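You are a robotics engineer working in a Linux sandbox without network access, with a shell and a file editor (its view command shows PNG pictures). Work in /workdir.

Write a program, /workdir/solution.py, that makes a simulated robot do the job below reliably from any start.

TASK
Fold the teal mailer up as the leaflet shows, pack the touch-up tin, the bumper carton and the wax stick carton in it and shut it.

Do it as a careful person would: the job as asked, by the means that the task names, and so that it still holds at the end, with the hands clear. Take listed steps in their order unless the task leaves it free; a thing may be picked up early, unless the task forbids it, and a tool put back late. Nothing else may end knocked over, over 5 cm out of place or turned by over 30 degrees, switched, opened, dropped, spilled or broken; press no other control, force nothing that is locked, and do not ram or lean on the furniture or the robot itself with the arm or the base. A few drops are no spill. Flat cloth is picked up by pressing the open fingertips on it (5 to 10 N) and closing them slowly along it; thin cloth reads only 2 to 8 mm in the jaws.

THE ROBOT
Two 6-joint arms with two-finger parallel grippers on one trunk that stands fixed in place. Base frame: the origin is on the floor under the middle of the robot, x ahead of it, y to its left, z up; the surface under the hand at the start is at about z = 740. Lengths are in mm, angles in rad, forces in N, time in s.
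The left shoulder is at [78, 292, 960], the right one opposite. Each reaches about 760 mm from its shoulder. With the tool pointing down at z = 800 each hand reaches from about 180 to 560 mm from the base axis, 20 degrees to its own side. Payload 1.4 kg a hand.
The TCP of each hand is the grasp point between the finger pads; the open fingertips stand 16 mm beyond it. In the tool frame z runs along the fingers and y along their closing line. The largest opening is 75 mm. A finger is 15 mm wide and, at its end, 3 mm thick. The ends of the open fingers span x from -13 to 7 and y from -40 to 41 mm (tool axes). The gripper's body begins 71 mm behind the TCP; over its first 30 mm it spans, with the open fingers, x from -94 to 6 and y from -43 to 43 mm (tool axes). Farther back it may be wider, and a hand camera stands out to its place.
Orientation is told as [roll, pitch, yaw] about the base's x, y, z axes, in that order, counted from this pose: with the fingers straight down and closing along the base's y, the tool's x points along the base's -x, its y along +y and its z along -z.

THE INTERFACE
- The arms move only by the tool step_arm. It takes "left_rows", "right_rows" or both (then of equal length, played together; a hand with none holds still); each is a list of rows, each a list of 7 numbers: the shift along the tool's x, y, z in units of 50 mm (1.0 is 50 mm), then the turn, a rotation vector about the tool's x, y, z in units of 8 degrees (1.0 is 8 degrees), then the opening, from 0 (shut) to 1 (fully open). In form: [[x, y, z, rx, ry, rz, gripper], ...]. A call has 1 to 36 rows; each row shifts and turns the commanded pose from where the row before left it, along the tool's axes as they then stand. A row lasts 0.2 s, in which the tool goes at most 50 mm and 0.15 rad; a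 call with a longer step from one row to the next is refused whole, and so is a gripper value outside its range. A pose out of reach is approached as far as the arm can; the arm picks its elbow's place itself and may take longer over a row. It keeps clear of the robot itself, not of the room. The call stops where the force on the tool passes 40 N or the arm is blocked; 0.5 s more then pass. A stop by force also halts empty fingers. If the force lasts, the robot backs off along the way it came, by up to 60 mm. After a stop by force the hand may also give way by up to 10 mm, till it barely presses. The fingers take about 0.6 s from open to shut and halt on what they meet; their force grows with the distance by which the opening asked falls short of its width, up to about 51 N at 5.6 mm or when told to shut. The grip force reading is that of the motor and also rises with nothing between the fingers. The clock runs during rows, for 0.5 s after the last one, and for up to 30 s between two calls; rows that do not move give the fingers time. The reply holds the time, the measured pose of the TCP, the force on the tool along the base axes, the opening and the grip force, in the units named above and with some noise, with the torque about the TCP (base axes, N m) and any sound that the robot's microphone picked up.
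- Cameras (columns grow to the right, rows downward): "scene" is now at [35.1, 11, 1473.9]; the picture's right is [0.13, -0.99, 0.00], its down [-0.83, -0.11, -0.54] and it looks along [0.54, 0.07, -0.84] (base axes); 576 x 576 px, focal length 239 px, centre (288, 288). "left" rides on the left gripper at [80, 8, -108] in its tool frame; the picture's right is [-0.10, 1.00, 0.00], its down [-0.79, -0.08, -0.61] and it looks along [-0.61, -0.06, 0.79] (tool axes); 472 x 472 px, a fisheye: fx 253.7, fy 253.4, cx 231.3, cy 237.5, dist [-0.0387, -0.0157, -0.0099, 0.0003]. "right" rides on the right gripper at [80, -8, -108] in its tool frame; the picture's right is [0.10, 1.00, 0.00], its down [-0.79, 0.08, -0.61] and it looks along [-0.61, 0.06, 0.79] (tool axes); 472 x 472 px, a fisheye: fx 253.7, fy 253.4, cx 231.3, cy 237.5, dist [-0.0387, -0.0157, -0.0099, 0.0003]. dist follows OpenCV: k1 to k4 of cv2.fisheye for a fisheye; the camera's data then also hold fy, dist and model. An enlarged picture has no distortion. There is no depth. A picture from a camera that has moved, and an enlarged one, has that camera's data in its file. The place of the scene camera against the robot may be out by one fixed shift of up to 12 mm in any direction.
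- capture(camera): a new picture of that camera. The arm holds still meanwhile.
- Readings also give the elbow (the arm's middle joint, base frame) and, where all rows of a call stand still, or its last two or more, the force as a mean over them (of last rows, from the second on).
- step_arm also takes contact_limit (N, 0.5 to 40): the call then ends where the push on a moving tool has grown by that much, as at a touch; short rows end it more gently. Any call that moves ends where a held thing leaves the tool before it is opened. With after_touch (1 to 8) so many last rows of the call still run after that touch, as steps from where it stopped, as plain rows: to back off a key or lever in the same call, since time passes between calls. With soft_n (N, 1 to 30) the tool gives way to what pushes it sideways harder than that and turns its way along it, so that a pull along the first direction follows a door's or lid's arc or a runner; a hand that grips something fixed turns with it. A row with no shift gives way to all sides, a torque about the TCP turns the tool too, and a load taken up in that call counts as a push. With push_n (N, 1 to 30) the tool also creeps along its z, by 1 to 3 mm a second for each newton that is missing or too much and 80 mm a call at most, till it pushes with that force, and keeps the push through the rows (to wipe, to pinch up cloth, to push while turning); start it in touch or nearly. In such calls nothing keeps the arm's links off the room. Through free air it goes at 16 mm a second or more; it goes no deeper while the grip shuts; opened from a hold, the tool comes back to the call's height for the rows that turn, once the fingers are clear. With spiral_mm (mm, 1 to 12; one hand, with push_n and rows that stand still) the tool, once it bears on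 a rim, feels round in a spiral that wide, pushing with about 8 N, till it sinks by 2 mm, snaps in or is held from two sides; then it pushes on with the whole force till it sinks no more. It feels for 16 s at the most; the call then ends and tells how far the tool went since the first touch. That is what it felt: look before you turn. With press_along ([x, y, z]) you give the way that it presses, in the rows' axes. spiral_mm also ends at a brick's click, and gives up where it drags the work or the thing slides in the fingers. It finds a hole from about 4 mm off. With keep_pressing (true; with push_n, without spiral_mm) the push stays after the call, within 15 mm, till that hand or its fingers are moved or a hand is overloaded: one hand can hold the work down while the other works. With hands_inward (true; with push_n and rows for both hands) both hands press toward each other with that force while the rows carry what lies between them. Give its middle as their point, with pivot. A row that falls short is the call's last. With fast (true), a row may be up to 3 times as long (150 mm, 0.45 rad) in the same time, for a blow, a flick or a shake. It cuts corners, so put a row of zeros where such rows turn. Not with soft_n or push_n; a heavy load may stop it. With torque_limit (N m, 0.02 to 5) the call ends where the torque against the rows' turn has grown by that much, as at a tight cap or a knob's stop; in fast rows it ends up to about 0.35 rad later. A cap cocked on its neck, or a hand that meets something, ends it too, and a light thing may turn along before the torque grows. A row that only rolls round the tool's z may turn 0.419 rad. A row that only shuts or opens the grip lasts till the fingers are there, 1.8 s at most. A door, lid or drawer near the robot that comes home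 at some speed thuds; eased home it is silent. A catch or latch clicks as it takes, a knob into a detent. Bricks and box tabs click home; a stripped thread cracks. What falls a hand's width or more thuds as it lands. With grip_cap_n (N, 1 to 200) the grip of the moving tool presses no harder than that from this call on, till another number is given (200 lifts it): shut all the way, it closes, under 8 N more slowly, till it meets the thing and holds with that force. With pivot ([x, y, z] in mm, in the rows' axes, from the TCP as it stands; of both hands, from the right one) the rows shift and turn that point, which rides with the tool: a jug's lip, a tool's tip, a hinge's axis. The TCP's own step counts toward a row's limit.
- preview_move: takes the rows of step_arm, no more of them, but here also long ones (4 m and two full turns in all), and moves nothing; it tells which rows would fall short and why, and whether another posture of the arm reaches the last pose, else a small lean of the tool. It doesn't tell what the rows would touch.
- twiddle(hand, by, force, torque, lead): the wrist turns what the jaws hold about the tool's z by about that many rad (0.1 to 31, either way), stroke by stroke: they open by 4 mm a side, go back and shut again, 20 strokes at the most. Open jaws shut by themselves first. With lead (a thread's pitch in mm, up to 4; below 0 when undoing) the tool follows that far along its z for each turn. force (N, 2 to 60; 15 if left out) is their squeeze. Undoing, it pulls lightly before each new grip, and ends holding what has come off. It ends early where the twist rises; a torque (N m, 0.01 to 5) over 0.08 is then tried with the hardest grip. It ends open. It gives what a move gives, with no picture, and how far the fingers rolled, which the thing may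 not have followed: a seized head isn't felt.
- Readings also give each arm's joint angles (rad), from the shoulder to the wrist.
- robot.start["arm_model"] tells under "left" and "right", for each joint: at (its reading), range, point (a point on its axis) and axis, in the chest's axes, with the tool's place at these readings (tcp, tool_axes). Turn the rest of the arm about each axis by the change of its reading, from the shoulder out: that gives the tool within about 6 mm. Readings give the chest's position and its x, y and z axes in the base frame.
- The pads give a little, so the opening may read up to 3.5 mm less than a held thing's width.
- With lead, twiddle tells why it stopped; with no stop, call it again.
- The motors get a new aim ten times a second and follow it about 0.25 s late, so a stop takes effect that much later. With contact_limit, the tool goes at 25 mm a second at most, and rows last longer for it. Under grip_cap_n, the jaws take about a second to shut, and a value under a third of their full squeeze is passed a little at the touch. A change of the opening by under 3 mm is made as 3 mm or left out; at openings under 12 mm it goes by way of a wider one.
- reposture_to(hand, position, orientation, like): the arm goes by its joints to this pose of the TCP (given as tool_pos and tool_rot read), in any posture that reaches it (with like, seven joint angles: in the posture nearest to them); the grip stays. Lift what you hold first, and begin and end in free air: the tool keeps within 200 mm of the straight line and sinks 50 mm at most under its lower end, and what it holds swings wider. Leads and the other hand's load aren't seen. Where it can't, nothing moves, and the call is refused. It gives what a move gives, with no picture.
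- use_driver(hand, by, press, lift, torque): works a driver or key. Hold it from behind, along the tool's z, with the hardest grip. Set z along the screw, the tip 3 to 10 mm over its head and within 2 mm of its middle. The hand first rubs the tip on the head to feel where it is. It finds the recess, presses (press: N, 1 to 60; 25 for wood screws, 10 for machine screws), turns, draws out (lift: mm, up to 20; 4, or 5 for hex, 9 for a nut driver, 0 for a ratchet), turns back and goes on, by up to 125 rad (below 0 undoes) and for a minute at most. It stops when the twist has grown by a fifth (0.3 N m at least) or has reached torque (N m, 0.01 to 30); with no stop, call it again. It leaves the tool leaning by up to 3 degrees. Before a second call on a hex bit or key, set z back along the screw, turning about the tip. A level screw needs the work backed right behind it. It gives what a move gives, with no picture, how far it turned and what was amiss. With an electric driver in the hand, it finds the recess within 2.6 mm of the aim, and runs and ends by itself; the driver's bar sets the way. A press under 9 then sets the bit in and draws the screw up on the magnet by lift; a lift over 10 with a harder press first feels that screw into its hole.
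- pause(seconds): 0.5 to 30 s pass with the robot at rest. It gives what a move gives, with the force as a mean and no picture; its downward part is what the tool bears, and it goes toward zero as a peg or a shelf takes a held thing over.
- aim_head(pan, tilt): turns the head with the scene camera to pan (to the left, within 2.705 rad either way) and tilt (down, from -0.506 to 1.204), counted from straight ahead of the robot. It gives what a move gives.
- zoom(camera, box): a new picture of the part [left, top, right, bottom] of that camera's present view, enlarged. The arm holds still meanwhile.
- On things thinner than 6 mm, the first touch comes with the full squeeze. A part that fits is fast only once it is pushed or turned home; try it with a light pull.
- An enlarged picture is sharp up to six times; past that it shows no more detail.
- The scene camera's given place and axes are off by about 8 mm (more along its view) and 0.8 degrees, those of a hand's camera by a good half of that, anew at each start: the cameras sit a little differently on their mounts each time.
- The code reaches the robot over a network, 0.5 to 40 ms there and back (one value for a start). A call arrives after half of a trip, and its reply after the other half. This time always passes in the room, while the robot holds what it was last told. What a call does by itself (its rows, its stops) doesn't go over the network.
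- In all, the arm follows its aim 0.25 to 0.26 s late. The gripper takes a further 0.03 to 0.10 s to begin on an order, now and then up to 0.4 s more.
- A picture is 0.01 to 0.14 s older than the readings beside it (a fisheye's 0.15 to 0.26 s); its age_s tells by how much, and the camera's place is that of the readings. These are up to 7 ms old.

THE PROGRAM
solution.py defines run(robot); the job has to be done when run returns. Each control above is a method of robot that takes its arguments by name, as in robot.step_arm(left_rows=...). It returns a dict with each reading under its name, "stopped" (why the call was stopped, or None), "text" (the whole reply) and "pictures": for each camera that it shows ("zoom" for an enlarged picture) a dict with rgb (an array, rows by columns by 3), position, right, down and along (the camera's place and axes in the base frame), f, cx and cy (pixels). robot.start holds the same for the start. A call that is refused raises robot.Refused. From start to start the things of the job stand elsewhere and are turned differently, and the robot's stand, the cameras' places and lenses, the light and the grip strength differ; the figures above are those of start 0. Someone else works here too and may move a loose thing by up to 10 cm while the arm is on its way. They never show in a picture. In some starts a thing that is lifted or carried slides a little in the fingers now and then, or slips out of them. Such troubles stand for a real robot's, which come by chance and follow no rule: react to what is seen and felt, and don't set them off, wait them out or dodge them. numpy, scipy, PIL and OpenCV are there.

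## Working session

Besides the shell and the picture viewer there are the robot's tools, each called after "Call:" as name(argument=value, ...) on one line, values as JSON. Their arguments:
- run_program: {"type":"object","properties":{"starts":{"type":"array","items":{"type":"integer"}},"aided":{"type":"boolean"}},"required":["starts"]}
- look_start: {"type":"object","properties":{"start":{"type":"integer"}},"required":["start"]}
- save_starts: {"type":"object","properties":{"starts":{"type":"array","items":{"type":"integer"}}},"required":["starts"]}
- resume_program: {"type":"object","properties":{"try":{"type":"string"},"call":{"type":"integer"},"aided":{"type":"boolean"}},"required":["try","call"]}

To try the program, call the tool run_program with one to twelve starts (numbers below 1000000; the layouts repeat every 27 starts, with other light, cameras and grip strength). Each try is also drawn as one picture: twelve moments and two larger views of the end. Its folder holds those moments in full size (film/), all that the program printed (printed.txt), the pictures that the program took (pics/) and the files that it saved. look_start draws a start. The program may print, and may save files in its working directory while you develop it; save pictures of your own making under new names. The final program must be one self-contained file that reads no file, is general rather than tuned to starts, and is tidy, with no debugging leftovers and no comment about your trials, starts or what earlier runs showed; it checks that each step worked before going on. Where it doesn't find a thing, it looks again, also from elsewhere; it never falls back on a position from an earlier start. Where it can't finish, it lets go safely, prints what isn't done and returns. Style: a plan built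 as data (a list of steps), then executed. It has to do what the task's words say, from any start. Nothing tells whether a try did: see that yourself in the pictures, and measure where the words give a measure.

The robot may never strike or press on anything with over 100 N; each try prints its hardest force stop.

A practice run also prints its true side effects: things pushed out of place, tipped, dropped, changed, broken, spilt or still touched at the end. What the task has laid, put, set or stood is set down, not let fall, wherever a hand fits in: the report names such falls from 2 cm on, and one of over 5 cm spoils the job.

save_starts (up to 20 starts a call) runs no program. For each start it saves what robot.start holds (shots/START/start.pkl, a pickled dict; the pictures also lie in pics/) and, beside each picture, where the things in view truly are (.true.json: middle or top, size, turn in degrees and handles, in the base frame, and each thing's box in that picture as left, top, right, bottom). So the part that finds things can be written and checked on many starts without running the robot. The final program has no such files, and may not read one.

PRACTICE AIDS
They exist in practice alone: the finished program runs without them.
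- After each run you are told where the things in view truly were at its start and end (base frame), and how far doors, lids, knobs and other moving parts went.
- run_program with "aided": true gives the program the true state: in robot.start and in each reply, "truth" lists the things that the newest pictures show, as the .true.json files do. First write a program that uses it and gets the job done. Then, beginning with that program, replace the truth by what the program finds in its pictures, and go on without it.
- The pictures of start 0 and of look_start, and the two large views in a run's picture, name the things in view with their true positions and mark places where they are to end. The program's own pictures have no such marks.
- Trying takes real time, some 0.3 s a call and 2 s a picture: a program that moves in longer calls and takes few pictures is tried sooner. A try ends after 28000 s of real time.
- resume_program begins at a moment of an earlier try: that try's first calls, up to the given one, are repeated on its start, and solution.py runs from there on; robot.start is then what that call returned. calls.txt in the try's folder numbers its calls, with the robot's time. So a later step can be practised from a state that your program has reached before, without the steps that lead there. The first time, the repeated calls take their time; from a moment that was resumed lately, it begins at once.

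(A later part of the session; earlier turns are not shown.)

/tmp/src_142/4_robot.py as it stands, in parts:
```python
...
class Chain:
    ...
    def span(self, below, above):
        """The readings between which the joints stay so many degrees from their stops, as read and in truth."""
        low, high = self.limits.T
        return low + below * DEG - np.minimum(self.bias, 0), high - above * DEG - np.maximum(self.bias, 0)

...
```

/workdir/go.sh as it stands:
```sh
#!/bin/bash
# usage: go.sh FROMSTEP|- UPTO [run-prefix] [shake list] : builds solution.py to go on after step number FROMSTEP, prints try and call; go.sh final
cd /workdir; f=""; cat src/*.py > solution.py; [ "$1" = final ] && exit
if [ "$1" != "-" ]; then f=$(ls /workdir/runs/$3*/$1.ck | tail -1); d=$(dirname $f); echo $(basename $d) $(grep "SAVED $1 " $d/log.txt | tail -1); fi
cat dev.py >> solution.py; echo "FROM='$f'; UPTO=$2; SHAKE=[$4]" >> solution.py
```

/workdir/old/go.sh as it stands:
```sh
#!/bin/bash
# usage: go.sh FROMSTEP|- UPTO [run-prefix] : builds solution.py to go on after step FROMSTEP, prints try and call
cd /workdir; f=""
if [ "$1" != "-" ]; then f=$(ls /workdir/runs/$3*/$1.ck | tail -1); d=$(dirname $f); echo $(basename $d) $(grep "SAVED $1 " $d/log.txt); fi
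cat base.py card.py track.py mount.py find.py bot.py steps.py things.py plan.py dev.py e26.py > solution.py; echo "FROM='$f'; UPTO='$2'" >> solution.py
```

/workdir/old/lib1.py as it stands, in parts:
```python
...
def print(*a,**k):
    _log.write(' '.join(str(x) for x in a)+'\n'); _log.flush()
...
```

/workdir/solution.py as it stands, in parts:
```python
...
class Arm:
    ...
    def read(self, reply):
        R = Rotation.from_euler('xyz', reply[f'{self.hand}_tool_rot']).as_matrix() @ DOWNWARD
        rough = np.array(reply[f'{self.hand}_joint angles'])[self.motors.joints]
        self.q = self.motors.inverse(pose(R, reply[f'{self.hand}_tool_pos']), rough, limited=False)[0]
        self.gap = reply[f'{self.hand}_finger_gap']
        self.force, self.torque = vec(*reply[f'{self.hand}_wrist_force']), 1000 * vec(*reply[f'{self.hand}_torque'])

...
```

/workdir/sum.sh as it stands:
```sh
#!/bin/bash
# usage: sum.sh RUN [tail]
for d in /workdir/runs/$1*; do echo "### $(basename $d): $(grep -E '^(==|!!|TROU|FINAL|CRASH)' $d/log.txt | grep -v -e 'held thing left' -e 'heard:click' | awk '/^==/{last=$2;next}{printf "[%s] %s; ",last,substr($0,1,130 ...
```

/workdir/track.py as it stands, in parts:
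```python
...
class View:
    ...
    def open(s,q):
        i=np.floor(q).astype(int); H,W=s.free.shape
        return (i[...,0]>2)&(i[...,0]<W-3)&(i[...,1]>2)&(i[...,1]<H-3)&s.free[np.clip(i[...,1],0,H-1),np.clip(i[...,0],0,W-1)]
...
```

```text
truly, at the start (base frame, mm): teal mailer middle [474.0, -93.0, 741.0], turned 34.0 degrees; touch-up tin middle [476.0, 261.0, 751.0], turned 165.0 degrees; teal mailer inside top [472.0, -90.0, 743.0], turned 34.0 degrees; bumper carton middle [509.0, -363.0, 750.0], turned -17.0 degrees; wax stick carton middle [647.0, -328.0, 749.0], turned -174.0 degrees; teal mailer tuck flap middle [326.0, 128.0, 741.0], turned to -0.0 degrees (shut 90.0, open 0.0); teal mailer lid middle [374.0, 57.0, 741.0], turned to -0.0 degrees (shut 90.0, open 0.0); teal mailer left lid wing middle [276.0, -8.0, 741.0], turned to 0.0 degrees (shut 90.0, open 0.0); teal mailer back wall middle [423.0, -17.0, 741.0], turned to -0.0 degrees (shut 90.0, open 0.0); teal mailer right lid wing middle [472.0, 122.0, 741.0], turned to 0.0 degrees (shut 90.0, open 0.0); teal mailer left back ear middle [320.0, -88.0, 741.0], turned to 0.0 degrees (shut 90.0, open 0.0); teal mailer right back ear middle [528.0, 51.0, 741.0], turned to 0.0 degrees (shut 90.0, open 0.0); teal mailer left outer wall middle [359.0, -170.0, 741.0], turned to -0.0 degrees (shut 90.0, open 0.0); teal mailer left wall top middle [328.0, -191.0, 741.0], turned to 0.0 degrees (shut 90.0, open 0.0); teal mailer right outer wall middle [589.0, -16.0, 741.0], turned to -0.0 degrees (shut 90.0, open 0.0); teal mailer left inner wall middle [297.0, -211.0, 741.0], turned to 0.0 degrees (shut 90.0, open 0.0)
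truly, at the end (base frame, mm): teal mailer middle [423.0, 11.0, 741.0], turned -94.0 degrees; touch-up tin middle [432.0, 65.0, 754.0], turned 168.0 degrees; teal mailer inside top [427.0, 11.0, 743.0], turned -94.0 degrees; bumper carton middle [428.0, 3.0, 753.0], turned -3.0 degrees; wax stick carton middle [423.0, -51.0, 752.0], turned 177.0 degrees; teal mailer left front ear middle [397.0, 113.0, 775.0], turned to 89.5 degrees (shut 90.0, open 0.0); teal mailer right wall top middle [416.0, -89.0, 811.0], turned to 81.1 degrees (shut 90.0, open 0.0); teal mailer left wall top middle [429.0, 111.0, 811.0], turned to 80.7 degrees (shut 90.0, open 0.0); teal mailer right front ear middle [385.0, -87.0, 775.0], turned to 89.5 degrees (shut 90.0, open 0.0); teal mailer right outer wall middle [416.0, -92.0, 776.0], turned to 89.7 degrees (shut 90.0, open 0.0); teal mailer left outer wall middle [429.0, 114.0, 776.0], turned to 89.7 degrees (shut 90.0, open 0.0); teal mailer right inner wall middle [417.0, -85.0, 778.0], turned to 98.2 degrees (shut 90.0, open 0.0); teal mailer left inner wall middle [428.0, 107.0, 778.0], turned to 98.7 degrees (shut 90.0, open 0.0); teal mailer left lid wing middle [430.0, 103.0, 783.0], turned to 90.4 degrees (shut 90.0, open 0.0); teal mailer right lid wing middle [419.0, -77.0, 783.0], turned to 98.9 degrees (shut 90.0, open 0.0)
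truly, parts that move: teal mailer tuck flap turns from 90 (shut) to 0 (open) degrees: -0 at the start, -1 to 114.7 on the way, 88.1 at the end; teal mailer lid turns from 90 (shut) to 0 (open) degrees: -0 at the start, -5.5 to 91.5 on the way, 91.5 at the end; teal mailer left lid wing turns from 90 (shut) to 0 (open) degrees: 0 at the start, -4.2 to 161 on the way, 90.4 at the end; teal mailer back wall turns from 90 (shut) to 0 (open) degrees: -0 at the start, -0 to 162.4 on the way, 90.9 at the end; teal mailer right lid wing turns from 90 (shut) to 0 (open) degrees: 0 at the start, -27.4 to 172 on the way, 98.9 at the end; teal mailer left back ear turns from 90 (shut) to 0 (open) degrees: 0 at the start, -78.5 to 150.6 on the way, 89.5 at the end; teal mailer right back ear turns from 90 (shut) to 0 (open) degrees: 0 at the start, -78.5 to 162.4 on the way, 89.5 at the end; teal mailer left outer wall turns from 90 (shut) to 0 (open) degrees: -0 at the start, -3.9 to 90.4 on the way, 89.7 at the end

start 224: the program ran to its end; ended at 1111 s after 651 calls; force stops 0; side effects: none; picture: runs/143_start224/film.png
truly, at the start (base frame, mm): teal mailer middle [523.0, 59.0, 741.0], turned 59.0 degrees; touch-up tin middle [547.0, 517.0, 751.0], turned -33.0 degrees; teal mailer inside top [519.0, 61.0, 743.0], turned 59.0 degrees; bumper carton middle [380.0, -231.0, 750.0], turned -100.0 degrees; wax stick carton middle [605.0, -267.0, 749.0], turned 40.0 degrees; teal mailer left inner wall middle [413.0, -123.0, 741.0], turned to 0.0 degrees (shut 90.0, open 0.0); teal mailer left wall top middle [432.0, -91.0, 741.0], turned to 0.0 degrees (shut 90.0, open 0.0); teal mailer left outer wall middle [451.0, -59.0, 741.0], turned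 to -0.0 degrees (shut 90.0, open 0.0); teal mailer left back ear middle [381.0, -1.0, 741.0], turned to 0.0 degrees (shut 90.0, open 0.0); teal mailer tuck flap middle [295.0, 197.0, 741.0], turned to -0.0 degrees (shut 90.0, open 0.0); teal mailer lid middle [368.0, 153.0, 741.0], turned to -0.0 degrees (shut 90.0, open 0.0); teal mailer left front ear middle [535.0, -94.0, 741.0], turned to -0.0 degrees (shut 90.0, open 0.0); teal mailer left lid wing middle [308.0, 52.0, 741.0], turned to 0.0 degrees (shut 90.0, open 0.0); teal mailer right lid wing middle [429.0, 253.0, 741.0], turned to 0.0 degrees (shut 90.0, open 0.0); teal mailer back wall middle [445.0, 106.0, 741.0], turned to -0.0 degrees (shut 90.0, open 0.0); teal mailer right back ear middle [511.0, 213.0, 741.0], turned to 0.0 degrees (shut 90.0, open 0.0)
truly, at the end (base frame, mm): teal mailer middle [422.0, 0.0, 741.0], turned -93.0 degrees; touch-up tin middle [420.0, 55.0, 754.0], turned -63.0 degrees; teal mailer inside top [426.0, 0.0, 743.0], turned -93.0 degrees; bumper carton middle [428.0, -9.0, 753.0], turned 177.0 degrees; wax stick carton middle [423.0, -63.0, 752.0], turned -2.0 degrees; teal mailer right wall top middle [416.0, -100.0, 811.0], turned to 80.0 degrees (shut 90.0, open 0.0); teal mailer right front ear middle [385.0, -98.0, 775.0], turned to 89.5 degrees (shut 90.0, open 0.0); teal mailer left front ear middle [396.0, 102.0, 775.0], turned to 89.5 degrees (shut 90.0, open 0.0); teal mailer left wall top middle [428.0, 100.0, 811.0], turned to 80.2 degrees (shut 90.0, open 0.0); teal mailer right outer wall middle [416.0, -103.0, 776.0], turned to 89.7 degrees (shut 90.0, open 0.0); teal mailer left outer wall middle [428.0, 103.0, 776.0], turned to 89.7 degrees (shut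 90.0, open 0.0); teal mailer right inner wall middle [416.0, -96.0, 778.0], turned to 99.3 degrees (shut 90.0, open 0.0); teal mailer left inner wall middle [427.0, 96.0, 778.0], turned to 99.1 degrees (shut 90.0, open 0.0); teal mailer right lid wing middle [419.0, -88.0, 783.0], turned to 98.9 degrees (shut 90.0, open 0.0); teal mailer left lid wing middle [429.0, 89.0, 783.0], turned to 97.4 degrees (shut 90.0, open 0.0)
truly, parts that move: teal mailer left inner wall turns from 90 (shut) to 0 (open) degrees: 0 at the start, 0 to 111.3 on the way, 99.1 at the end; teal mailer left wall top turns from 90 (shut) to 0 (open) degrees: 0 at the start, -0.8 to 98.5 on the way, 80.2 at the end; teal mailer left outer wall turns from 90 (shut) to 0 (open) degrees: -0 at the start, -3.1 to 90.4 on the way, 89.7 at the end; teal mailer left back ear turns from 90 (shut) to 0 (open) degrees: 0 at the start, -77.2 to 157.5 on the way, 89.5 at the end; teal mailer tuck flap turns from 90 (shut) to 0 (open) degrees: -0 at the start, -1.5 to 114.7 on the way, 88.1 at the end; teal mailer lid turns from 90 (shut) to 0 (open) degrees: -0 at the start, -5.2 to 91.5 on the way, 91.5 at the end; teal mailer left front ear turns from 90 (shut) to 0 (open) degrees: -0 at the start, -77.5 to 160.1 on the way, 89.5 at the end; teal mailer left lid wing turns from 90 (shut) to 0 (open) degrees: 0 at the start, -0.1 to 170.7 on the way, 97.4 at the end

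start 234: the program ran to its end; ended at 1025 s after 600 calls; force stops 0; side effects: none; picture: runs/143_start234/film.png
truly, at the start (base frame, mm): teal mailer middle [329.0, -120.0, 741.0], turned -120.0 degrees; touch-up tin middle [567.0, 55.0, 751.0], turned -89.0 degrees; teal mailer inside top [332.0, -122.0, 743.0], turned -120.0 degrees; bumper carton middle [267.0, -418.0, 750.0], turned 179.0 degrees; wax stick carton middle [528.0, -467.0, 749.0], turned -91.0 degrees; teal mailer left front ear middle [315.0, 33.0, 741.0], turned to -0.0 degrees (shut 90.0, open 0.0); teal mailer front wall middle [250.0, -74.0, 741.0], turned to 0.0 degrees (shut 90.0, open 0.0); teal mailer left outer wall middle [398.0, -1.0, 741.0], turned to -0.0 degrees (shut 90.0, open 0.0); teal mailer left wall top middle [418.0, 32.0, 741.0], turned to 0.0 degrees (shut 90.0, open 0.0); teal mailer right wall top middle [240.0, -272.0, 741.0], turned to 0.0 degrees (shut 90.0, open 0.0); teal mailer right outer wall middle [259.0, -239.0, 741.0], turned to -0.0 degrees (shut 90.0, open 0.0); teal mailer right inner wall middle [221.0, -304.0, 741.0], turned to 0.0 degrees (shut 90.0, open 0.0); teal mailer right back ear middle [343.0, -273.0, 741.0], turned to 0.0 degrees (shut 90.0, open 0.0); teal mailer left inner wall middle [436.0, 64.0, 741.0], turned to 0.0 degrees (shut 90.0, open 0.0); teal mailer right front ear middle [188.0, -183.0, 741.0], turned to -0.0 degrees (shut 90.0, open 0.0); teal mailer left back ear middle [469.0, -57.0, 741.0], turned to 0.0 degrees (shut 90.0, open 0.0)
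truly, at the end (base frame, mm): teal mailer middle [411.0, -3.0, 741.0], turned -92.0 degrees; touch-up tin middle [413.0, 51.0, 754.0], turned -60.0 degrees; teal mailer inside top [415.0, -3.0, 743.0], turned -92.0 degrees; bumper carton middle [414.0, -12.0, 753.0], turned 179.0 degrees; wax stick carton middle [411.0, -67.0, 752.0], turned -1.0 degrees; teal mailer right wall top middle [408.0, -103.0, 811.0], turned to 80.9 degrees (shut 90.0, open 0.0); teal mailer right front ear middle [377.0, -102.0, 775.0], turned to 89.5 degrees (shut 90.0, open 0.0); teal mailer left front ear middle [383.0, 98.0, 775.0], turned to 89.5 degrees (shut 90.0, open 0.0); teal mailer left wall top middle [415.0, 97.0, 811.0], turned to 80.4 degrees (shut 90.0, open 0.0); teal mailer right outer wall middle [408.0, -107.0, 776.0], turned to 89.7 degrees (shut 90.0, open 0.0); teal mailer left outer wall middle [415.0, 100.0, 776.0], turned to 89.7 degrees (shut 90.0, open 0.0); teal mailer right inner wall middle [408.0, -99.0, 778.0], turned to 98.5 degrees (shut 90.0, open 0.0); teal mailer left inner wall middle [415.0, 93.0, 778.0], turned to 98.9 degrees (shut 90.0, open 0.0); teal mailer right lid wing middle [410.0, -91.0, 783.0], turned to 98.7 degrees (shut 90.0, open 0.0); teal mailer left lid wing middle [416.0, 87.0, 783.0], turned to 93.9 degrees (shut 90.0, open 0.0)
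truly, parts that move: teal mailer left front ear turns from 90 (shut) to 0 (open) degrees: -0 at the start, -77.3 to 160.7 on the way, 89.5 at the end; teal mailer front wall turns from 90 (shut) to 0 (open) degrees: 0 at the start, 0 to 162.4 on the way, 89.4 at the end; teal mailer left outer wall turns from 90 (shut) to 0 (open) degrees: -0 at the start, -3.2 to 90.4 on the way, 89.7 at the end; teal mailer left wall top turns from 90 (shut) to 0 (open) degrees: 0 at the start, -0.8 to 99.4 on the way, 80.4 at the end; teal mailer right wall top turns from 90 (shut) to 0 (open) degrees: 0 at the start, -0.7 to 99.4 on the way, 80.9 at the end; teal mailer right outer wall turns from 90 (shut) to 0 (open) degrees: -0 at the start, -0.2 to 90.4 on the way, 89.7 at the end; teal mailer right inner wall turns from 90 (shut) to 0 (open) degrees: 0 at the start, 0 to 108.2 on the way, 98.5 at the end; teal mailer right back ear turns from 90 (shut) to 0 (open) degrees: 0 at the start, -76.7 to 161.6 on the way, 89.5 at the end

start 242: the program ran to its end; ended at 1031 s after 603 calls; force stops 0; side effects: none; picture: runs/143_start242/film.png
truly, at the start (base frame, mm): teal mailer middle [328.0, 41.0, 741.0], turned -61.0 degrees; touch-up tin middle [552.0, 319.0, 751.0], turned 9.0 degrees; teal mailer inside top [332.0, 43.0, 743.0], turned -61.0 degrees; bumper carton middle [270.0, -249.0, 750.0], turned -1.0 degrees; wax stick carton middle [538.0, -117.0, 749.0], turned -97.0 degrees; teal mailer left back ear middle [347.0, 194.0, 741.0], turned to 0.0 degrees (shut 90.0, open 0.0); teal mailer left lid wing middle [430.0, 231.0, 741.0], turned to 0.0 degrees (shut 90.0, open 0.0); teal mailer left outer wall middle [262.0, 162.0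, 741.0], turned to -0.0 degrees (shut 90.0, open 0.0); teal mailer back wall middle [408.0, 85.0, 741.0], turned to -0.0 degrees (shut 90.0, open 0.0); teal mailer left wall top middle [244.0, 196.0, 741.0], turned to 0.0 degrees (shut 90.0, open 0.0); teal mailer lid middle [487.0, 128.0, 741.0], turned to -0.0 degrees (shut 90.0, open 0.0); teal mailer left inner wall middle [226.0, 228.0, 741.0], turned to 0.0 degrees (shut 90.0, open 0.0); teal mailer right front ear middle [310.0, -111.0, 741.0], turned to -0.0 degrees (shut 90.0, open 0.0); teal mailer left front ear middle [190.0, 108.0, 741.0], turned to -0.0 degrees (shut 90.0, open 0.0); teal mailer right outer wall middle [395.0, -80.0, 741.0], turned to -0.0 degrees (shut 90.0, open 0.0); teal mailer right wall top middle [413.0, -113.0, 741.0], turned to 0.0 degrees (shut 90.0, open 0.0)
truly, at the end (base frame, mm): teal mailer middle [402.0, -3.0, 741.0], turned -94.0 degrees; touch-up tin middle [407.0, 52.0, 754.0], turned 3.0 degrees; teal mailer inside top [406.0, -3.0, 743.0], turned -94.0 degrees; bumper carton middle [403.0, -11.0, 753.0], turned -4.0 degrees; wax stick carton middle [401.0, -65.0, 752.0], turned 176.0 degrees; teal mailer right wall top middle [395.0, -103.0, 811.0], turned to 80.2 degrees (shut 90.0, open 0.0); teal mailer right front ear middle [364.0, -101.0, 775.0], turned to 89.5 degrees (shut 90.0, open 0.0); teal mailer left wall top middle [409.0, 97.0, 811.0], turned to 80.7 degrees (shut 90.0, open 0.0); teal mailer right outer wall middle [395.0, -106.0, 776.0], turned to 89.7 degrees (shut 90.0, open 0.0); teal mailer right inner wall middle [396.0, -99.0, 778.0], turned to 99.1 degrees (shut 90.0, open 0.0); teal mailer left outer wall middle [409.0, 100.0, 776.0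], turned to 89.7 degrees (shut 90.0, open 0.0); teal mailer right lid wing middle [398.0, -91.0, 783.0], turned to 98.4 degrees (shut 90.0, open 0.0); teal mailer left inner wall middle [409.0, 93.0, 778.0], turned to 98.6 degrees (shut 90.0, open 0.0); teal mailer left lid wing middle [410.0, 86.0, 783.0], turned to 96.7 degrees (shut 90.0, open 0.0)
truly, parts that move: teal mailer left back ear turns from 90 (shut) to 0 (open) degrees: 0 at the start, -77.5 to 156.1 on the way, 89.5 at the end; teal mailer left lid wing turns from 90 (shut) to 0 (open) degrees: 0 at the start, -0.1 to 168.8 on the way, 96.7 at the end; teal mailer left outer wall turns from 90 (shut) to 0 (open) degrees: -0 at the start, -3 to 90.4 on the way, 89.7 at the end; teal mailer back wall turns from 90 (shut) to 0 (open) degrees: -0 at the start, -0 to 162.1 on the way, 90.9 at the end; teal mailer left wall top turns from 90 (shut) to 0 (open) degrees: 0 at the start, -0.7 to 98.6 on the way, 80.7 at the end; teal mailer lid turns from 90 (shut) to 0 (open) degrees: -0 at the start, -5.8 to 91.5 on the way, 91.5 at the end; teal mailer left inner wall turns from 90 (shut) to 0 (open) degrees: 0 at the start, 0 to 111 on the way, 98.6 at the end; teal mailer right front ear turns from 90 (shut) to 0 (open) degrees: -0 at the start, -77.7 to 157.3 on the way, 89.5 at the end
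```

```bash
cd /workdir && ./sum.sh 143
```

```text
### 143_start221: [29] FINAL ok lid~88 lt=81 lw=90 lid=92 rt=80 rw=98 tuck=88; last: 29
### 143_start222: [29] FINAL ok lid~89 lt=81 lw=90 lid=92 rt=81 rw=99 tuck=88; last: 29
### 143_start224: [29] FINAL ok lid~89 lt=80 lw=97 lid=92 rt=80 rw=99 tuck=88; last: 29
### 143_start225: [29] FINAL ok lid~88 lt=80 lw=97 lid=92 rt=80 rw=99 tuck=88; last: 29
### 143_start228: [29] FINAL ok lid~88 lt=80 lw=92 lid=92 rt=81 rw=99 tuck=88; last: 29
### 143_start232: [29] FINAL ok lid~89 lt=81 lw=94 lid=92 rt=80 rw=97 tuck=88; last: 29
### 143_start233: [29] FINAL ok lid~89 lt=81 lw=92 lid=92 rt=81 rw=99 tuck=88; last: 29
### 143_start234: [29] FINAL ok lid~88 lt=80 lw=94 lid=92 rt=81 rw=99 tuck=88; last: 29
### 143_start237: [29] FINAL ok lid~88 lt=81 lw=95 lid=92 rt=81 rw=99 tuck=88; last: 29
### 143_start238: [29] FINAL ok lid~89 lt=81 lw=97 lid=92 rt=81 rw=96 tuck=88; last: 29
### 143_start242: [29] FINAL ok lid~89 lt=81 lw=97 lid=92 rt=80 rw=98 tuck=88; last: 29
### 143_start244: [29] FINAL ok lid~89 lt=81 lw=92 lid=92 rt=80 rw=99 tuck=88; last: 29
```

View /workdir/runs/143_start222/film.png

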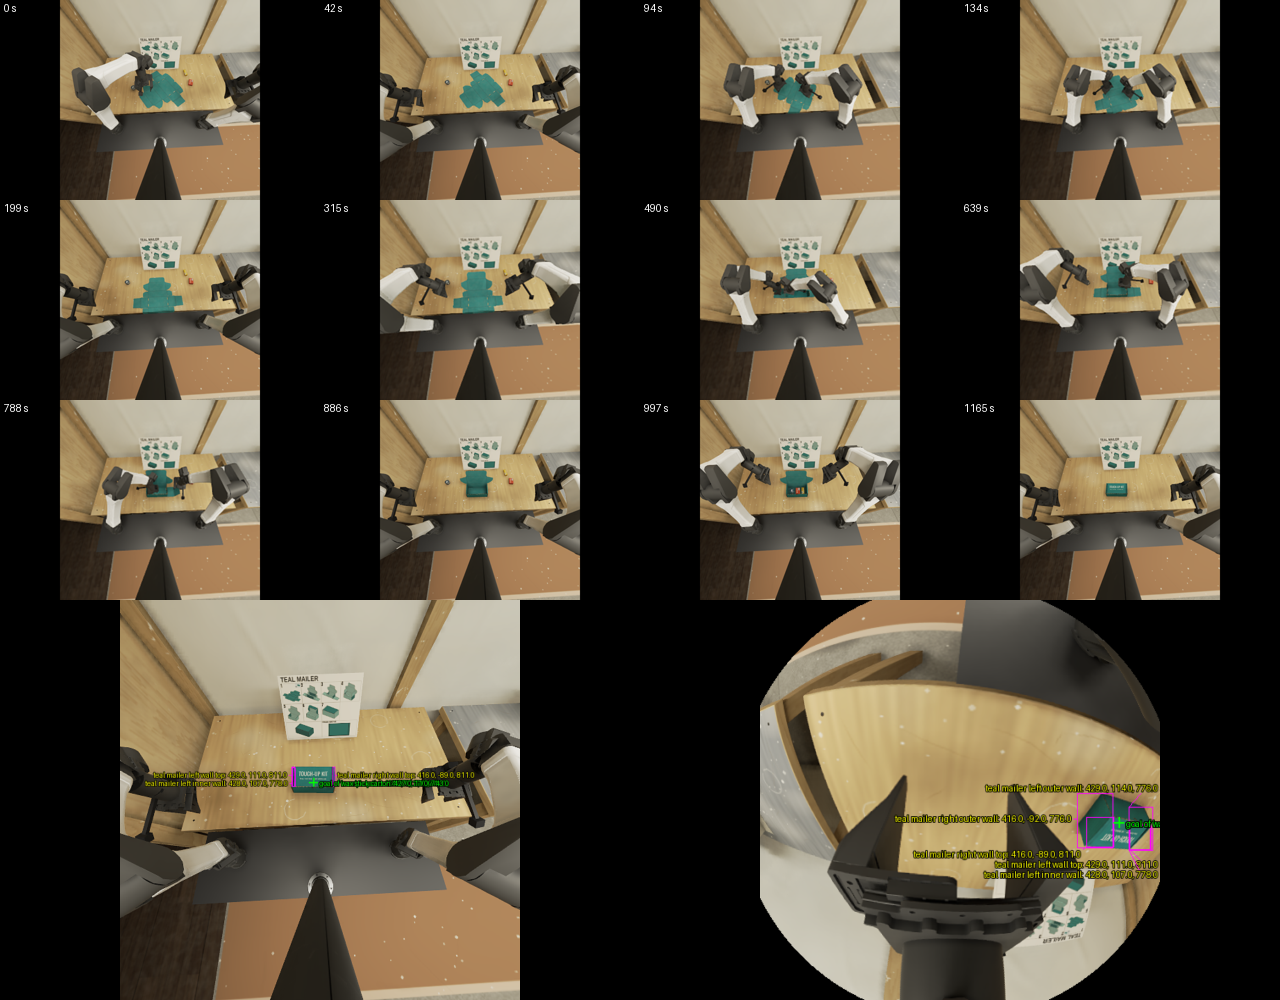

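```bash
cd /workdir && ./go.sh final && wc solution.py && awk 'length>120{print FILENAME": "FNR}' solution.py; python3 -m pyflakes solution.py 2>&1 | head; python3 - <<'EOF'
import ast,re,collections
s=open('/workdir/solution.py').read(); t=ast.parse(s)
words=collections.Counter(re.findall(r'\w+',s))
for n in ast.walk(t):
    if isinstance(n,(ast.FunctionDef,ast.ClassDef)) and words[n.name]<2: print('unused',n.name)
    if isinstance(n,ast.Name) and isinstance(n.ctx,ast.Store) and words[n.id]<2: print('unused var',n.id,n.lineno)
    if isinstance(n,ast.alias) and words[(n.asname or n.name)]<2: print('unused import',n.name)
    if isinstance(n,ast.FunctionDef):
        used={x.id for x in ast.walk(n) if isinstance(x,ast.Name) and isinstance(x.ctx,ast.Load)}
        for a in n.args.args:
            if a.arg not in used: print('unused arg',n.name,a.arg)
        for x in ast.walk(n):
            if isinstance(x,ast.Name) and isinstance(x.ctx,ast.Store) and x.id not in used and x.id!='_': print('unused local',n.name,x.id)
print(re.findall(r'open\(|truth|pickle|print\(',s))
EOF
sed -n 1,40p solution.py
```

```text
  2228  14506 110287 solution.py
python3.13: No module named pyflakes
['truth', 'print(', 'print(']
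"""Folds the teal mailer, packs the tin and the two cartons in it and shuts it.

The mailer is modelled as stiff panels joined by creases. Fitting that model to the teal outline in a picture gives
the mailer's place, the angles of its creases and the errors of the arm that carries the camera. One hand holds the
mailer while the other bends a panel past its goal, so that it springs back to a right angle. PLAN, at the end, lists
the steps and the check of each; after trouble the robot lets go, looks afresh and repeats what is not done.

Lengths are in mm, forces in N and angles in degrees (joint angles in rad). The mailer's frame has its origin under
the middle of the base, with u to the right, v towards the lid and z up. Moves are written for the right hand; the
left hand takes their mirror image.
"""
import contextlib
import itertools
import math
import re
from collections import Counter, namedtuple

import cv2
import numpy as np
from numpy.linalg import inv, norm
from scipy.linalg import block_diag
from scipy.ndimage import binary_propagation, map_coordinates
from scipy.optimize import least_squares
from scipy.spatial.transform import Rotation

DEG = np.pi / 180
TABLE = 740
HANDS = ('left', 'right')
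SIDE = {'left': -1, 'right': 1}
OTHER = {'left': 'right', 'right': 'left'}


class Trouble(Exception):
    """A step has not gone as planned."""


# ---- Geometry ----

DOWNWARD = np.diag([-1., 1., -1.])  # the tool's axes when it points straight down
```

```bash
cd /workdir && sed -i 's/as read and in truth\./as read and as they are./' src/4_robot.py && awk 'length>120{print FILENAME": "FNR}' src/*.py; ./go.sh final; grep -c truth solution.py; cp solution.py /tmp/final_144.py
```

```text
0
```

Call:
run_program(starts=[1000,1001,1002,1003,1004,1005,1006,1007,1008,1009,1010,1011])

```text
start 1000: the program ran to its end; ended at 1077 s after 621 calls; force stops 0; side effects: none; picture: runs/144_start1000/film.png
truly, at the start (base frame, mm): teal mailer middle [461.0, 11.0, 741.0], turned -57.0 degrees; touch-up tin middle [534.0, 298.0, 751.0], turned -71.0 degrees; teal mailer inside top [464.0, 14.0, 743.0], turned -57.0 degrees; bumper carton middle [467.0, -381.0, 750.0], turned 167.0 degrees; wax stick carton middle [714.0, -113.0, 749.0], turned 85.0 degrees; teal mailer left front ear middle [318.0, 67.0, 741.0], turned to -0.0 degrees (shut 90.0, open 0.0); teal mailer left outer wall middle [386.0, 127.0, 741.0], turned to -0.0 degrees (shut 90.0, open 0.0); teal mailer left wall top middle [365.0, 159.0, 741.0], turned to 0.0 degrees (shut 90.0, open 0.0); teal mailer left inner wall middle [345.0, 190.0, 741.0], turned to 0.0 degrees (shut 90.0, open 0.0); teal mailer right front ear middle [454.0, -142.0, 741.0], turned to -0.0 degrees (shut 90.0, open 0.0); teal mailer front wall middle [385.0, -38.0, 741.0], turned to 0.0 degrees (shut 90.0, open 0.0); teal mailer left back ear middle [468.0, 165.0, 741.0], turned to 0.0 degrees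 (shut 90.0, open 0.0); teal mailer right outer wall middle [536.0, -104.0, 741.0], turned to -0.0 degrees (shut 90.0, open 0.0); teal mailer right wall top middle [557.0, -136.0, 741.0], turned to 0.0 degrees (shut 90.0, open 0.0); teal mailer back wall middle [537.0, 61.0, 741.0], turned to -0.0 degrees (shut 90.0, open 0.0); teal mailer right inner wall middle [577.0, -167.0, 741.0], turned to 0.0 degrees (shut 90.0, open 0.0)
truly, at the end (base frame, mm): teal mailer middle [418.0, 5.0, 741.0], turned -89.0 degrees; touch-up tin middle [418.0, 60.0, 754.0], turned -70.0 degrees; teal mailer inside top [422.0, 5.0, 743.0], turned -89.0 degrees; bumper carton middle [418.0, -3.0, 753.0], turned -179.0 degrees; wax stick carton middle [418.0, -60.0, 752.0], turned 3.0 degrees; teal mailer left wall top middle [416.0, 105.0, 811.0], turned to 81.0 degrees (shut 90.0, open 0.0); teal mailer left front ear middle [385.0, 105.0, 775.0], turned to 89.5 degrees (shut 90.0, open 0.0); teal mailer right wall top middle [419.0, -95.0, 811.0], turned to 80.6 degrees (shut 90.0, open 0.0); teal mailer right front ear middle [387.0, -95.0, 775.0], turned to 89.5 degrees (shut 90.0, open 0.0); teal mailer left outer wall middle [416.0, 109.0, 776.0], turned to 89.7 degrees (shut 90.0, open 0.0); teal mailer left inner wall middle [416.0, 101.0, 778.0], turned to 98.4 degrees (shut 90.0, open 0.0); teal mailer right outer wall middle [419.0, -98.0, 776.0], turned to 89.7 degrees (shut 90.0, open 0.0); teal mailer left lid wing middle [418.0, 96.0, 783.0], turned to 92.5 degrees (shut 90.0, open 0.0); teal mailer right inner wall middle [419.0, -91.0, 778.0], turned to 98.7 degrees (shut 90.0, open 0.0); teal mailer right lid wing middle [420.0, -83.0, 783.0], turned to 98.9 degrees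 (shut 90.0, open 0.0)
truly, parts that move: teal mailer left front ear turns from 90 (shut) to 0 (open) degrees: -0 at the start, -78.1 to 162.9 on the way, 89.5 at the end; teal mailer left outer wall turns from 90 (shut) to 0 (open) degrees: -0 at the start, -3.1 to 90.4 on the way, 89.7 at the end; teal mailer left wall top turns from 90 (shut) to 0 (open) degrees: 0 at the start, -0.5 to 99.1 on the way, 81 at the end; teal mailer left inner wall turns from 90 (shut) to 0 (open) degrees: 0 at the start, 0 to 108.4 on the way, 98.4 at the end; teal mailer right front ear turns from 90 (shut) to 0 (open) degrees: -0 at the start, -78.1 to 161.2 on the way, 89.5 at the end; teal mailer front wall turns from 90 (shut) to 0 (open) degrees: 0 at the start, 0 to 162.6 on the way, 89.4 at the end; teal mailer left back ear turns from 90 (shut) to 0 (open) degrees: 0 at the start, -77.1 to 152.5 on the way, 89.5 at the end; teal mailer right outer wall turns from 90 (shut) to 0 (open) degrees: -0 at the start, -0 to 90.4 on the way, 89.7 at the end
The mailer is packed and shut.

start 1001: the program ran to its end; ended at 1022 s after 593 calls; force stops 0; side effects: none; picture: runs/144_start1001/film.png
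truly, at the start (base frame, mm): teal mailer middle [318.0, 161.0, 741.0], turned -90.0 degrees; touch-up tin middle [542.0, 418.0, 751.0], turned 157.0 degrees; teal mailer inside top [322.0, 161.0, 743.0], turned -90.0 degrees; bumper carton middle [520.0, -54.0, 750.0], turned -152.0 degrees; wax stick carton middle [496.0, -177.0, 749.0], turned 99.0 degrees; teal mailer left outer wall middle [317.0, 299.0, 741.0], turned to -0.0 degrees (shut 90.0, open 0.0); teal mailer left wall top middle [317.0, 337.0, 741.0], turned to 0.0 degrees (shut 90.0, open 0.0); teal mailer left front ear middle [228.0, 286.0, 741.0], turned to -0.0 degrees (shut 90.0, open 0.0); teal mailer left back ear middle [407.0, 287.0, 741.0], turned to 0.0 degrees (shut 90.0, open 0.0); teal mailer front wall middle [227.0, 160.0, 741.0], turned to 0.0 degrees (shut 90.0, open 0.0); teal mailer back wall middle [409.0, 162.0, 741.0], turned to -0.0 degrees (shut 90.0, open 0.0); teal mailer left inner wall middle [317.0, 374.0, 741.0], turned to 0.0 degrees (shut 90.0, open 0.0); teal mailer left lid wing middle [498.0, 280.0, 741.0], turned to 0.0 degrees (shut 90.0, open 0.0); teal mailer lid middle [498.0, 162.0, 741.0], turned to -0.0 degrees (shut 90.0, open 0.0); teal mailer right outer wall middle [319.0, 23.0, 741.0], turned to -0.0 degrees (shut 90.0, open 0.0); teal mailer right front ear middle [229.0, 35.0, 741.0], turned to -0.0 degrees (shut 90.0, open 0.0)
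truly, at the end (base frame, mm): teal mailer middle [417.0, 2.0, 741.0], turned -90.0 degrees; touch-up tin middle [419.0, 57.0, 754.0], turned 144.0 degrees; teal mailer inside top [421.0, 2.0, 743.0], turned -90.0 degrees; bumper carton middle [419.0, -6.0, 753.0], turned 180.0 degrees; wax stick carton middle [419.0, -63.0, 752.0], turned 1.0 degrees; teal mailer right wall top middle [417.0, -99.0, 811.0], turned to 81.2 degrees (shut 90.0, open 0.0); teal mailer right front ear middle [385.0, -99.0, 775.0], turned to 89.5 degrees (shut 90.0, open 0.0); teal mailer left wall top middle [417.0, 102.0, 811.0], turned to 80.6 degrees (shut 90.0, open 0.0); teal mailer left front ear middle [385.0, 102.0, 775.0], turned to 89.5 degrees (shut 90.0, open 0.0); teal mailer right outer wall middle [417.0, -102.0, 776.0], turned to 89.7 degrees (shut 90.0, open 0.0); teal mailer left outer wall middle [417.0, 105.0, 776.0], turned to 89.7 degrees (shut 90.0, open 0.0); teal mailer right inner wall middle [417.0, -95.0, 778.0], turned to 98.2 degrees (shut 90.0, open 0.0); teal mailer left inner wall middle [417.0, 98.0, 778.0], turned to 98.7 degrees (shut 90.0, open 0.0); teal mailer left lid wing middle [418.0, 93.0, 783.0], turned to 92.1 degrees (shut 90.0, open 0.0); teal mailer right lid wing middle [419.0, -86.0, 783.0], turned to 99.0 degrees (shut 90.0, open 0.0)
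truly, parts that move: teal mailer left outer wall turns from 90 (shut) to 0 (open) degrees: -0 at the start, -2.9 to 90.4 on the way, 89.7 at the end; teal mailer left wall top turns from 90 (shut) to 0 (open) degrees: 0 at the start, -1.3 to 99.2 on the way, 80.6 at the end; teal mailer left front ear turns from 90 (shut) to 0 (open) degrees: -0 at the start, -77.9 to 157.6 on the way, 89.5 at the end; teal mailer left back ear turns from 90 (shut) to 0 (open) degrees: 0 at the start, -76.9 to 153.1 on the way, 89.5 at the end; teal mailer front wall turns from 90 (shut) to 0 (open) degrees: 0 at the start, 0 to 162.5 on the way, 89.3 at the end; teal mailer back wall turns from 90 (shut) to 0 (open) degrees: -0 at the start, -0 to 162 on the way, 90.9 at the end; teal mailer left inner wall turns from 90 (shut) to 0 (open) degrees: 0 at the start, 0 to 110.1 on the way, 98.7 at the end; teal mailer left lid wing turns from 90 (shut) to 0 (open) degrees: 0 at the start, -0.1 to 161.1 on the way, 92.1 at the end
The mailer is packed and shut.

start 1002: the program ran to its end; ended at 1051 s after 600 calls; force stops 0; side effects: none; picture: runs/144_start1002/film.png
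truly, at the start (base frame, mm): teal mailer middle [355.0, 83.0, 741.0], turned -73.0 degrees; touch-up tin middle [559.0, 389.0, 751.0], turned 30.0 degrees; teal mailer inside top [359.0, 84.0, 743.0], turned -73.0 degrees; bumper carton middle [418.0, -270.0, 750.0], turned -79.0 degrees; wax stick carton middle [569.0, -295.0, 749.0], turned -69.0 degrees; teal mailer left outer wall middle [314.0, 215.0, 741.0], turned to -0.0 degrees (shut 90.0, open 0.0); teal mailer left back ear middle [403.0, 229.0, 741.0], turned to 0.0 degrees (shut 90.0, open 0.0); teal mailer right inner wall middle [419.0, -120.0, 741.0], turned to 0.0 degrees (shut 90.0, open 0.0); teal mailer left wall top middle [302.0, 251.0, 741.0], turned to 0.0 degrees (shut 90.0, open 0.0); teal mailer right wall top middle [408.0, -85.0, 741.0], turned to 0.0 degrees (shut 90.0, open 0.0); teal mailer left inner wall middle [291.0, 286.0, 741.0], turned to 0.0 degrees (shut 90.0, open 0.0); teal mailer right front ear middle [307.0, -63.0, 741.0], turned to -0.0 degrees (shut 90.0, open 0.0); teal mailer left front ear middle [232.0, 175.0, 741.0], turned to -0.0 degrees (shut 90.0, open 0.0); teal mailer back wall middle [442.0, 110.0, 741.0], turned to -0.0 degrees (shut 90.0, open 0.0); teal mailer right outer wall middle [397.0, -49.0, 741.0], turned to -0.0 degrees (shut 90.0, open 0.0); teal mailer left lid wing middle [492.0, 249.0, 741.0], turned to 0.0 degrees (shut 90.0, open 0.0)
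truly, at the end (base frame, mm): teal mailer middle [433.0, 4.0, 741.0], turned -93.0 degrees; touch-up tin middle [439.0, 58.0, 754.0], turned 16.0 degrees; teal mailer inside top [437.0, 4.0, 743.0], turned -93.0 degrees; bumper carton middle [430.0, -7.0, 753.0], turned -3.0 degrees; wax stick carton middle [427.0, -60.0, 752.0], turned -2.0 degrees; teal mailer right wall top middle [427.0, -96.0, 811.0], turned to 81.2 degrees (shut 90.0, open 0.0); teal mailer left front ear middle [406.0, 106.0, 775.0], turned to 89.5 degrees (shut 90.0, open 0.0); teal mailer right front ear middle [396.0, -94.0, 775.0], turned to 89.5 degrees (shut 90.0, open 0.0); teal mailer left wall top middle [438.0, 104.0, 811.0], turned to 81.4 degrees (shut 90.0, open 0.0); teal mailer right outer wall middle [427.0, -99.0, 776.0], turned to 89.7 degrees (shut 90.0, open 0.0); teal mailer left outer wall middle [438.0, 107.0, 776.0], turned to 89.7 degrees (shut 90.0, open 0.0); teal mailer right inner wall middle [428.0, -92.0, 778.0], turned to 98.1 degrees (shut 90.0, open 0.0); teal mailer left inner wall middle [438.0, 100.0, 778.0], turned to 97.9 degrees (shut 90.0, open 0.0); teal mailer right lid wing middle [430.0, -84.0, 783.0], turned to 98.9 degrees (shut 90.0, open 0.0); teal mailer left lid wing middle [439.0, 94.0, 783.0], turned to 93.9 degrees (shut 90.0, open 0.0)
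truly, parts that move: teal mailer left outer wall turns from 90 (shut) to 0 (open) degrees: -0 at the start, -2.9 to 90.4 on the way, 89.7 at the end; teal mailer left back ear turns from 90 (shut) to 0 (open) degrees: 0 at the start, -74.9 to 150.5 on the way, 89.5 at the end; teal mailer right inner wall turns from 90 (shut) to 0 (open) degrees: 0 at the start, 0 to 107.2 on the way, 98.1 at the end; teal mailer left wall top turns from 90 (shut) to 0 (open) degrees: 0 at the start, -0.5 to 99.5 on the way, 81.4 at the end; teal mailer right wall top turns from 90 (shut) to 0 (open) degrees: 0 at the start, -1.3 to 99.5 on the way, 81.2 at the end; teal mailer left inner wall turns from 90 (shut) to 0 (open) degrees: 0 at the start, 0 to 109.7 on the way, 97.9 at the end; teal mailer right front ear turns from 90 (shut) to 0 (open) degrees: -0 at the start, -76.6 to 159.7 on the way, 89.5 at the end; teal mailer left front ear turns from 90 (shut) to 0 (open) degrees: -0 at the start, -76.6 to 159.6 on the way, 89.5 at the end
The mailer is packed and shut.

start 1003: the program ran to its end; ended at 1002 s after 582 calls; force stops 0; side effects: none; picture: runs/144_start1003/film.png
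truly, at the start (base frame, mm): teal mailer middle [356.0, 84.0, 741.0], turned -74.0 degrees; teal mailer inside top [360.0, 85.0, 743.0], turned -74.0 degrees; bumper carton middle [431.0, -290.0, 750.0], turned -28.0 degrees; wax stick carton middle [545.0, -87.0, 749.0], turned -155.0 degrees; teal mailer left outer wall middle [319.0, 217.0, 741.0], turned to -0.0 degrees (shut 90.0, open 0.0); teal mailer left back ear middle [409.0, 229.0, 741.0], turned to 0.0 degrees (shut 90.0, open 0.0); teal mailer left wall top middle [309.0, 254.0, 741.0], turned to 0.0 degrees (shut 90.0, open 0.0); teal mailer back wall middle [444.0, 109.0, 741.0], turned to -0.0 degrees (shut 90.0, open 0.0); teal mailer left front ear middle [236.0, 181.0, 741.0], turned to -0.0 degrees (shut 90.0, open 0.0); teal mailer left inner wall middle [299.0, 290.0, 741.0], turned to 0.0 degrees (shut 90.0, open 0.0); teal mailer front wall middle [269.0, 60.0, 741.0], turned to 0.0 degrees (shut 90.0, open 0.0); teal mailer right front ear middle [304.0, -60.0, 741.0], turned to -0.0 degrees (shut 90.0, open 0.0); teal mailer left lid wing middle [498.0, 246.0, 741.0], turned to 0.0 degrees (shut 90.0, open 0.0); teal mailer lid middle [530.0, 133.0, 741.0], turned to -0.0 degrees (shut 90.0, open 0.0); teal mailer right outer wall middle [394.0, -48.0, 741.0], turned to -0.0 degrees (shut 90.0, open 0.0); teal mailer right wall top middle [404.0, -85.0, 741.0], turned to 0.0 degrees (shut 90.0, open 0.0)
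truly, at the end (base frame, mm): teal mailer middle [404.0, 6.0, 741.0], turned -93.0 degrees; touch-up tin middle [405.0, 63.0, 754.0], turned -4.0 degrees; teal mailer inside top [408.0, 5.0, 743.0], turned -93.0 degrees; bumper carton middle [411.0, -1.0, 753.0], turned -3.0 degrees; wax stick carton middle [409.0, -55.0, 752.0], turned 179.0 degrees; teal mailer left front ear middle [378.0, 107.0, 775.0], turned to 89.5 degrees (shut 90.0, open 0.0); teal mailer left wall top middle [409.0, 106.0, 811.0], turned to 80.6 degrees (shut 90.0, open 0.0); teal mailer right wall top middle [399.0, -94.0, 811.0], turned to 80.7 degrees (shut 90.0, open 0.0); teal mailer right front ear middle [367.0, -93.0, 775.0], turned to 89.5 degrees (shut 90.0, open 0.0); teal mailer left outer wall middle [409.0, 109.0, 776.0], turned to 89.7 degrees (shut 90.0, open 0.0); teal mailer right outer wall middle [399.0, -98.0, 776.0], turned to 89.7 degrees (shut 90.0, open 0.0); teal mailer left inner wall middle [409.0, 102.0, 778.0], turned to 98.7 degrees (shut 90.0, open 0.0); teal mailer right inner wall middle [399.0, -91.0, 778.0], turned to 98.6 degrees (shut 90.0, open 0.0); teal mailer left lid wing middle [411.0, 96.0, 783.0], turned to 93.0 degrees (shut 90.0, open 0.0); teal mailer right lid wing middle [401.0, -82.0, 783.0], turned to 98.8 degrees (shut 90.0, open 0.0)
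truly, parts that move: teal mailer left outer wall turns from 90 (shut) to 0 (open) degrees: -0 at the start, -2.7 to 90.4 on the way, 89.7 at the end; teal mailer left back ear turns from 90 (shut) to 0 (open) degrees: 0 at the start, -77.9 to 151.6 on the way, 89.5 at the end; teal mailer left wall top turns from 90 (shut) to 0 (open) degrees: 0 at the start, -0.5 to 99.4 on the way, 80.6 at the end; teal mailer back wall turns from 90 (shut) to 0 (open) degrees: -0 at the start, -0 to 162.3 on the way, 90.9 at the end; teal mailer left front ear turns from 90 (shut) to 0 (open) degrees: -0 at the start, -77.4 to 159.1 on the way, 89.5 at the end; teal mailer left inner wall turns from 90 (shut) to 0 (open) degrees: 0 at the start, 0 to 108 on the way, 98.7 at the end; teal mailer front wall turns from 90 (shut) to 0 (open) degrees: 0 at the start, 0 to 162.5 on the way, 89.4 at the end; teal mailer right front ear turns from 90 (shut) to 0 (open) degrees: -0 at the start, -77.4 to 164.5 on the way, 89.5 at the end
The mailer is packed and shut.

start 1004: the program ran to its end; ended at 1048 s after 612 calls; force stops 0; side effects: none; picture: runs/144_start1004/film.png
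truly, at the start (base frame, mm): teal mailer middle [317.0, 143.0, 741.0], turned -59.0 degrees; touch-up tin middle [342.0, 491.0, 751.0], turned 169.0 degrees; teal mailer inside top [320.0, 145.0, 743.0], turned -59.0 degrees; bumper carton middle [548.0, 14.0, 750.0], turned 15.0 degrees; wax stick carton middle [410.0, -204.0, 749.0], turned -118.0 degrees; teal mailer right front ear middle [304.0, -11.0, 741.0], turned to -0.0 degrees (shut 90.0, open 0.0); teal mailer left outer wall middle [246.0, 261.0, 741.0], turned to -0.0 degrees (shut 90.0, open 0.0); teal mailer left back ear middle [330.0, 296.0, 741.0], turned to 0.0 degrees (shut 90.0, open 0.0); teal mailer left wall top middle [227.0, 294.0, 741.0], turned to 0.0 degrees (shut 90.0, open 0.0); teal mailer left inner wall middle [208.0, 326.0, 741.0], turned to 0.0 degrees (shut 90.0, open 0.0); teal mailer front wall middle [239.0, 96.0, 741.0], turned to 0.0 degrees (shut 90.0, open 0.0); teal mailer left front ear middle [176.0, 204.0, 741.0], turned to -0.0 degrees (shut 90.0, open 0.0); teal mailer right outer wall middle [387.0, 24.0, 741.0], turned to -0.0 degrees (shut 90.0, open 0.0); teal mailer back wall middle [395.0, 189.0, 741.0], turned to -0.0 degrees (shut 90.0, open 0.0); teal mailer left lid wing middle [412.0, 336.0, 741.0], turned to 0.0 degrees (shut 90.0, open 0.0); teal mailer right wall top middle [406.0, -8.0, 741.0], turned to 0.0 degrees (shut 90.0, open 0.0)
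truly, at the end (base frame, mm): teal mailer middle [411.0, -5.0, 741.0], turned -90.0 degrees; touch-up tin middle [406.0, 49.0, 754.0], turned 108.0 degrees; teal mailer inside top [415.0, -5.0, 743.0], turned -90.0 degrees; bumper carton middle [413.0, -15.0, 753.0], turned 0.0 degrees; wax stick carton middle [413.0, -70.0, 752.0], turned -180.0 degrees; teal mailer right wall top middle [411.0, -106.0, 811.0], turned to 81.2 degrees (shut 90.0, open 0.0); teal mailer right front ear middle [379.0, -105.0, 775.0], turned to 89.5 degrees (shut 90.0, open 0.0); teal mailer left wall top middle [412.0, 95.0, 811.0], turned to 80.2 degrees (shut 90.0, open 0.0); teal mailer right outer wall middle [411.0, -109.0, 776.0], turned to 89.7 degrees (shut 90.0, open 0.0); teal mailer left outer wall middle [412.0, 98.0, 776.0], turned to 89.7 degrees (shut 90.0, open 0.0); teal mailer right inner wall middle [411.0, -102.0, 778.0], turned to 98.2 degrees (shut 90.0, open 0.0); teal mailer left inner wall middle [412.0, 91.0, 778.0], turned to 99.1 degrees (shut 90.0, open 0.0); teal mailer right lid wing middle [412.0, -94.0, 783.0], turned to 98.0 degrees (shut 90.0, open 0.0); teal mailer left lid wing middle [414.0, 85.0, 783.0], turned to 93.7 degrees (shut 90.0, open 0.0)
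truly, parts that move: teal mailer right front ear turns from 90 (shut) to 0 (open) degrees: -0 at the start, -77.6 to 162.8 on the way, 89.5 at the end; teal mailer left outer wall turns from 90 (shut) to 0 (open) degrees: -0 at the start, -3.3 to 90.4 on the way, 89.7 at the end; teal mailer left back ear turns from 90 (shut) to 0 (open) degrees: 0 at the start, -78.2 to 151.2 on the way, 89.5 at the end; teal mailer left wall top turns from 90 (shut) to 0 (open) degrees: 0 at the start, -0.8 to 98 on the way, 80.2 at the end; teal mailer left inner wall turns from 90 (shut) to 0 (open) degrees: 0 at the start, 0 to 112 on the way, 99.1 at the end; teal mailer front wall turns from 90 (shut) to 0 (open) degrees: 0 at the start, 0 to 162.5 on the way, 89.4 at the end; teal mailer left front ear turns from 90 (shut) to 0 (open) degrees: -0 at the start, -77.6 to 158.7 on the way, 89.5 at the end; teal mailer right outer wall turns from 90 (shut) to 0 (open) degrees: -0 at the start, -0.1 to 90.4 on the way, 89.7 at the end
The mailer is packed and shut.

start 1005: the program ran to its end; ended at 1114 s after 658 calls; force stops 0; side effects: none; picture: runs/144_start1005/film.png
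truly, at the start (base frame, mm): teal mailer middle [474.0, -93.0, 741.0], turned 34.0 degrees; touch-up tin middle [476.0, 261.0, 751.0], turned 165.0 degrees; teal mailer inside top [472.0, -90.0, 743.0], turned 34.0 degrees; bumper carton middle [509.0, -363.0, 750.0], turned -17.0 degrees; wax stick carton middle [647.0, -328.0, 749.0], turned -174.0 degrees; teal mailer left lid wing middle [276.0, -8.0, 741.0], turned to 0.0 degrees (shut 90.0, open 0.0); teal mailer lid middle [374.0, 57.0, 741.0], turned to -0.0 degrees (shut 90.0, open 0.0); teal mailer tuck flap middle [326.0, 128.0, 741.0], turned to -0.0 degrees (shut 90.0, open 0.0); teal mailer left back ear middle [320.0, -88.0, 741.0], turned to 0.0 degrees (shut 90.0, open 0.0); teal mailer back wall middle [423.0, -17.0, 741.0], turned to -0.0 degrees (shut 90.0, open 0.0); teal mailer left outer wall middle [359.0, -170.0, 741.0], turned to -0.0 degrees (shut 90.0, open 0.0); teal mailer right lid wing middle [472.0, 122.0, 741.0], turned to 0.0 degrees (shut 90.0, open 0.0); teal mailer left wall top middle [328.0, -191.0, 741.0], turned to 0.0 degrees (shut 90.0, open 0.0); teal mailer left inner wall middle [297.0, -211.0, 741.0], turned to 0.0 degrees (shut 90.0, open 0.0); teal mailer right back ear middle [528.0, 51.0, 741.0], turned to 0.0 degrees (shut 90.0, open 0.0); teal mailer left front ear middle [420.0, -237.0, 741.0], turned to -0.0 degrees (shut 90.0, open 0.0)
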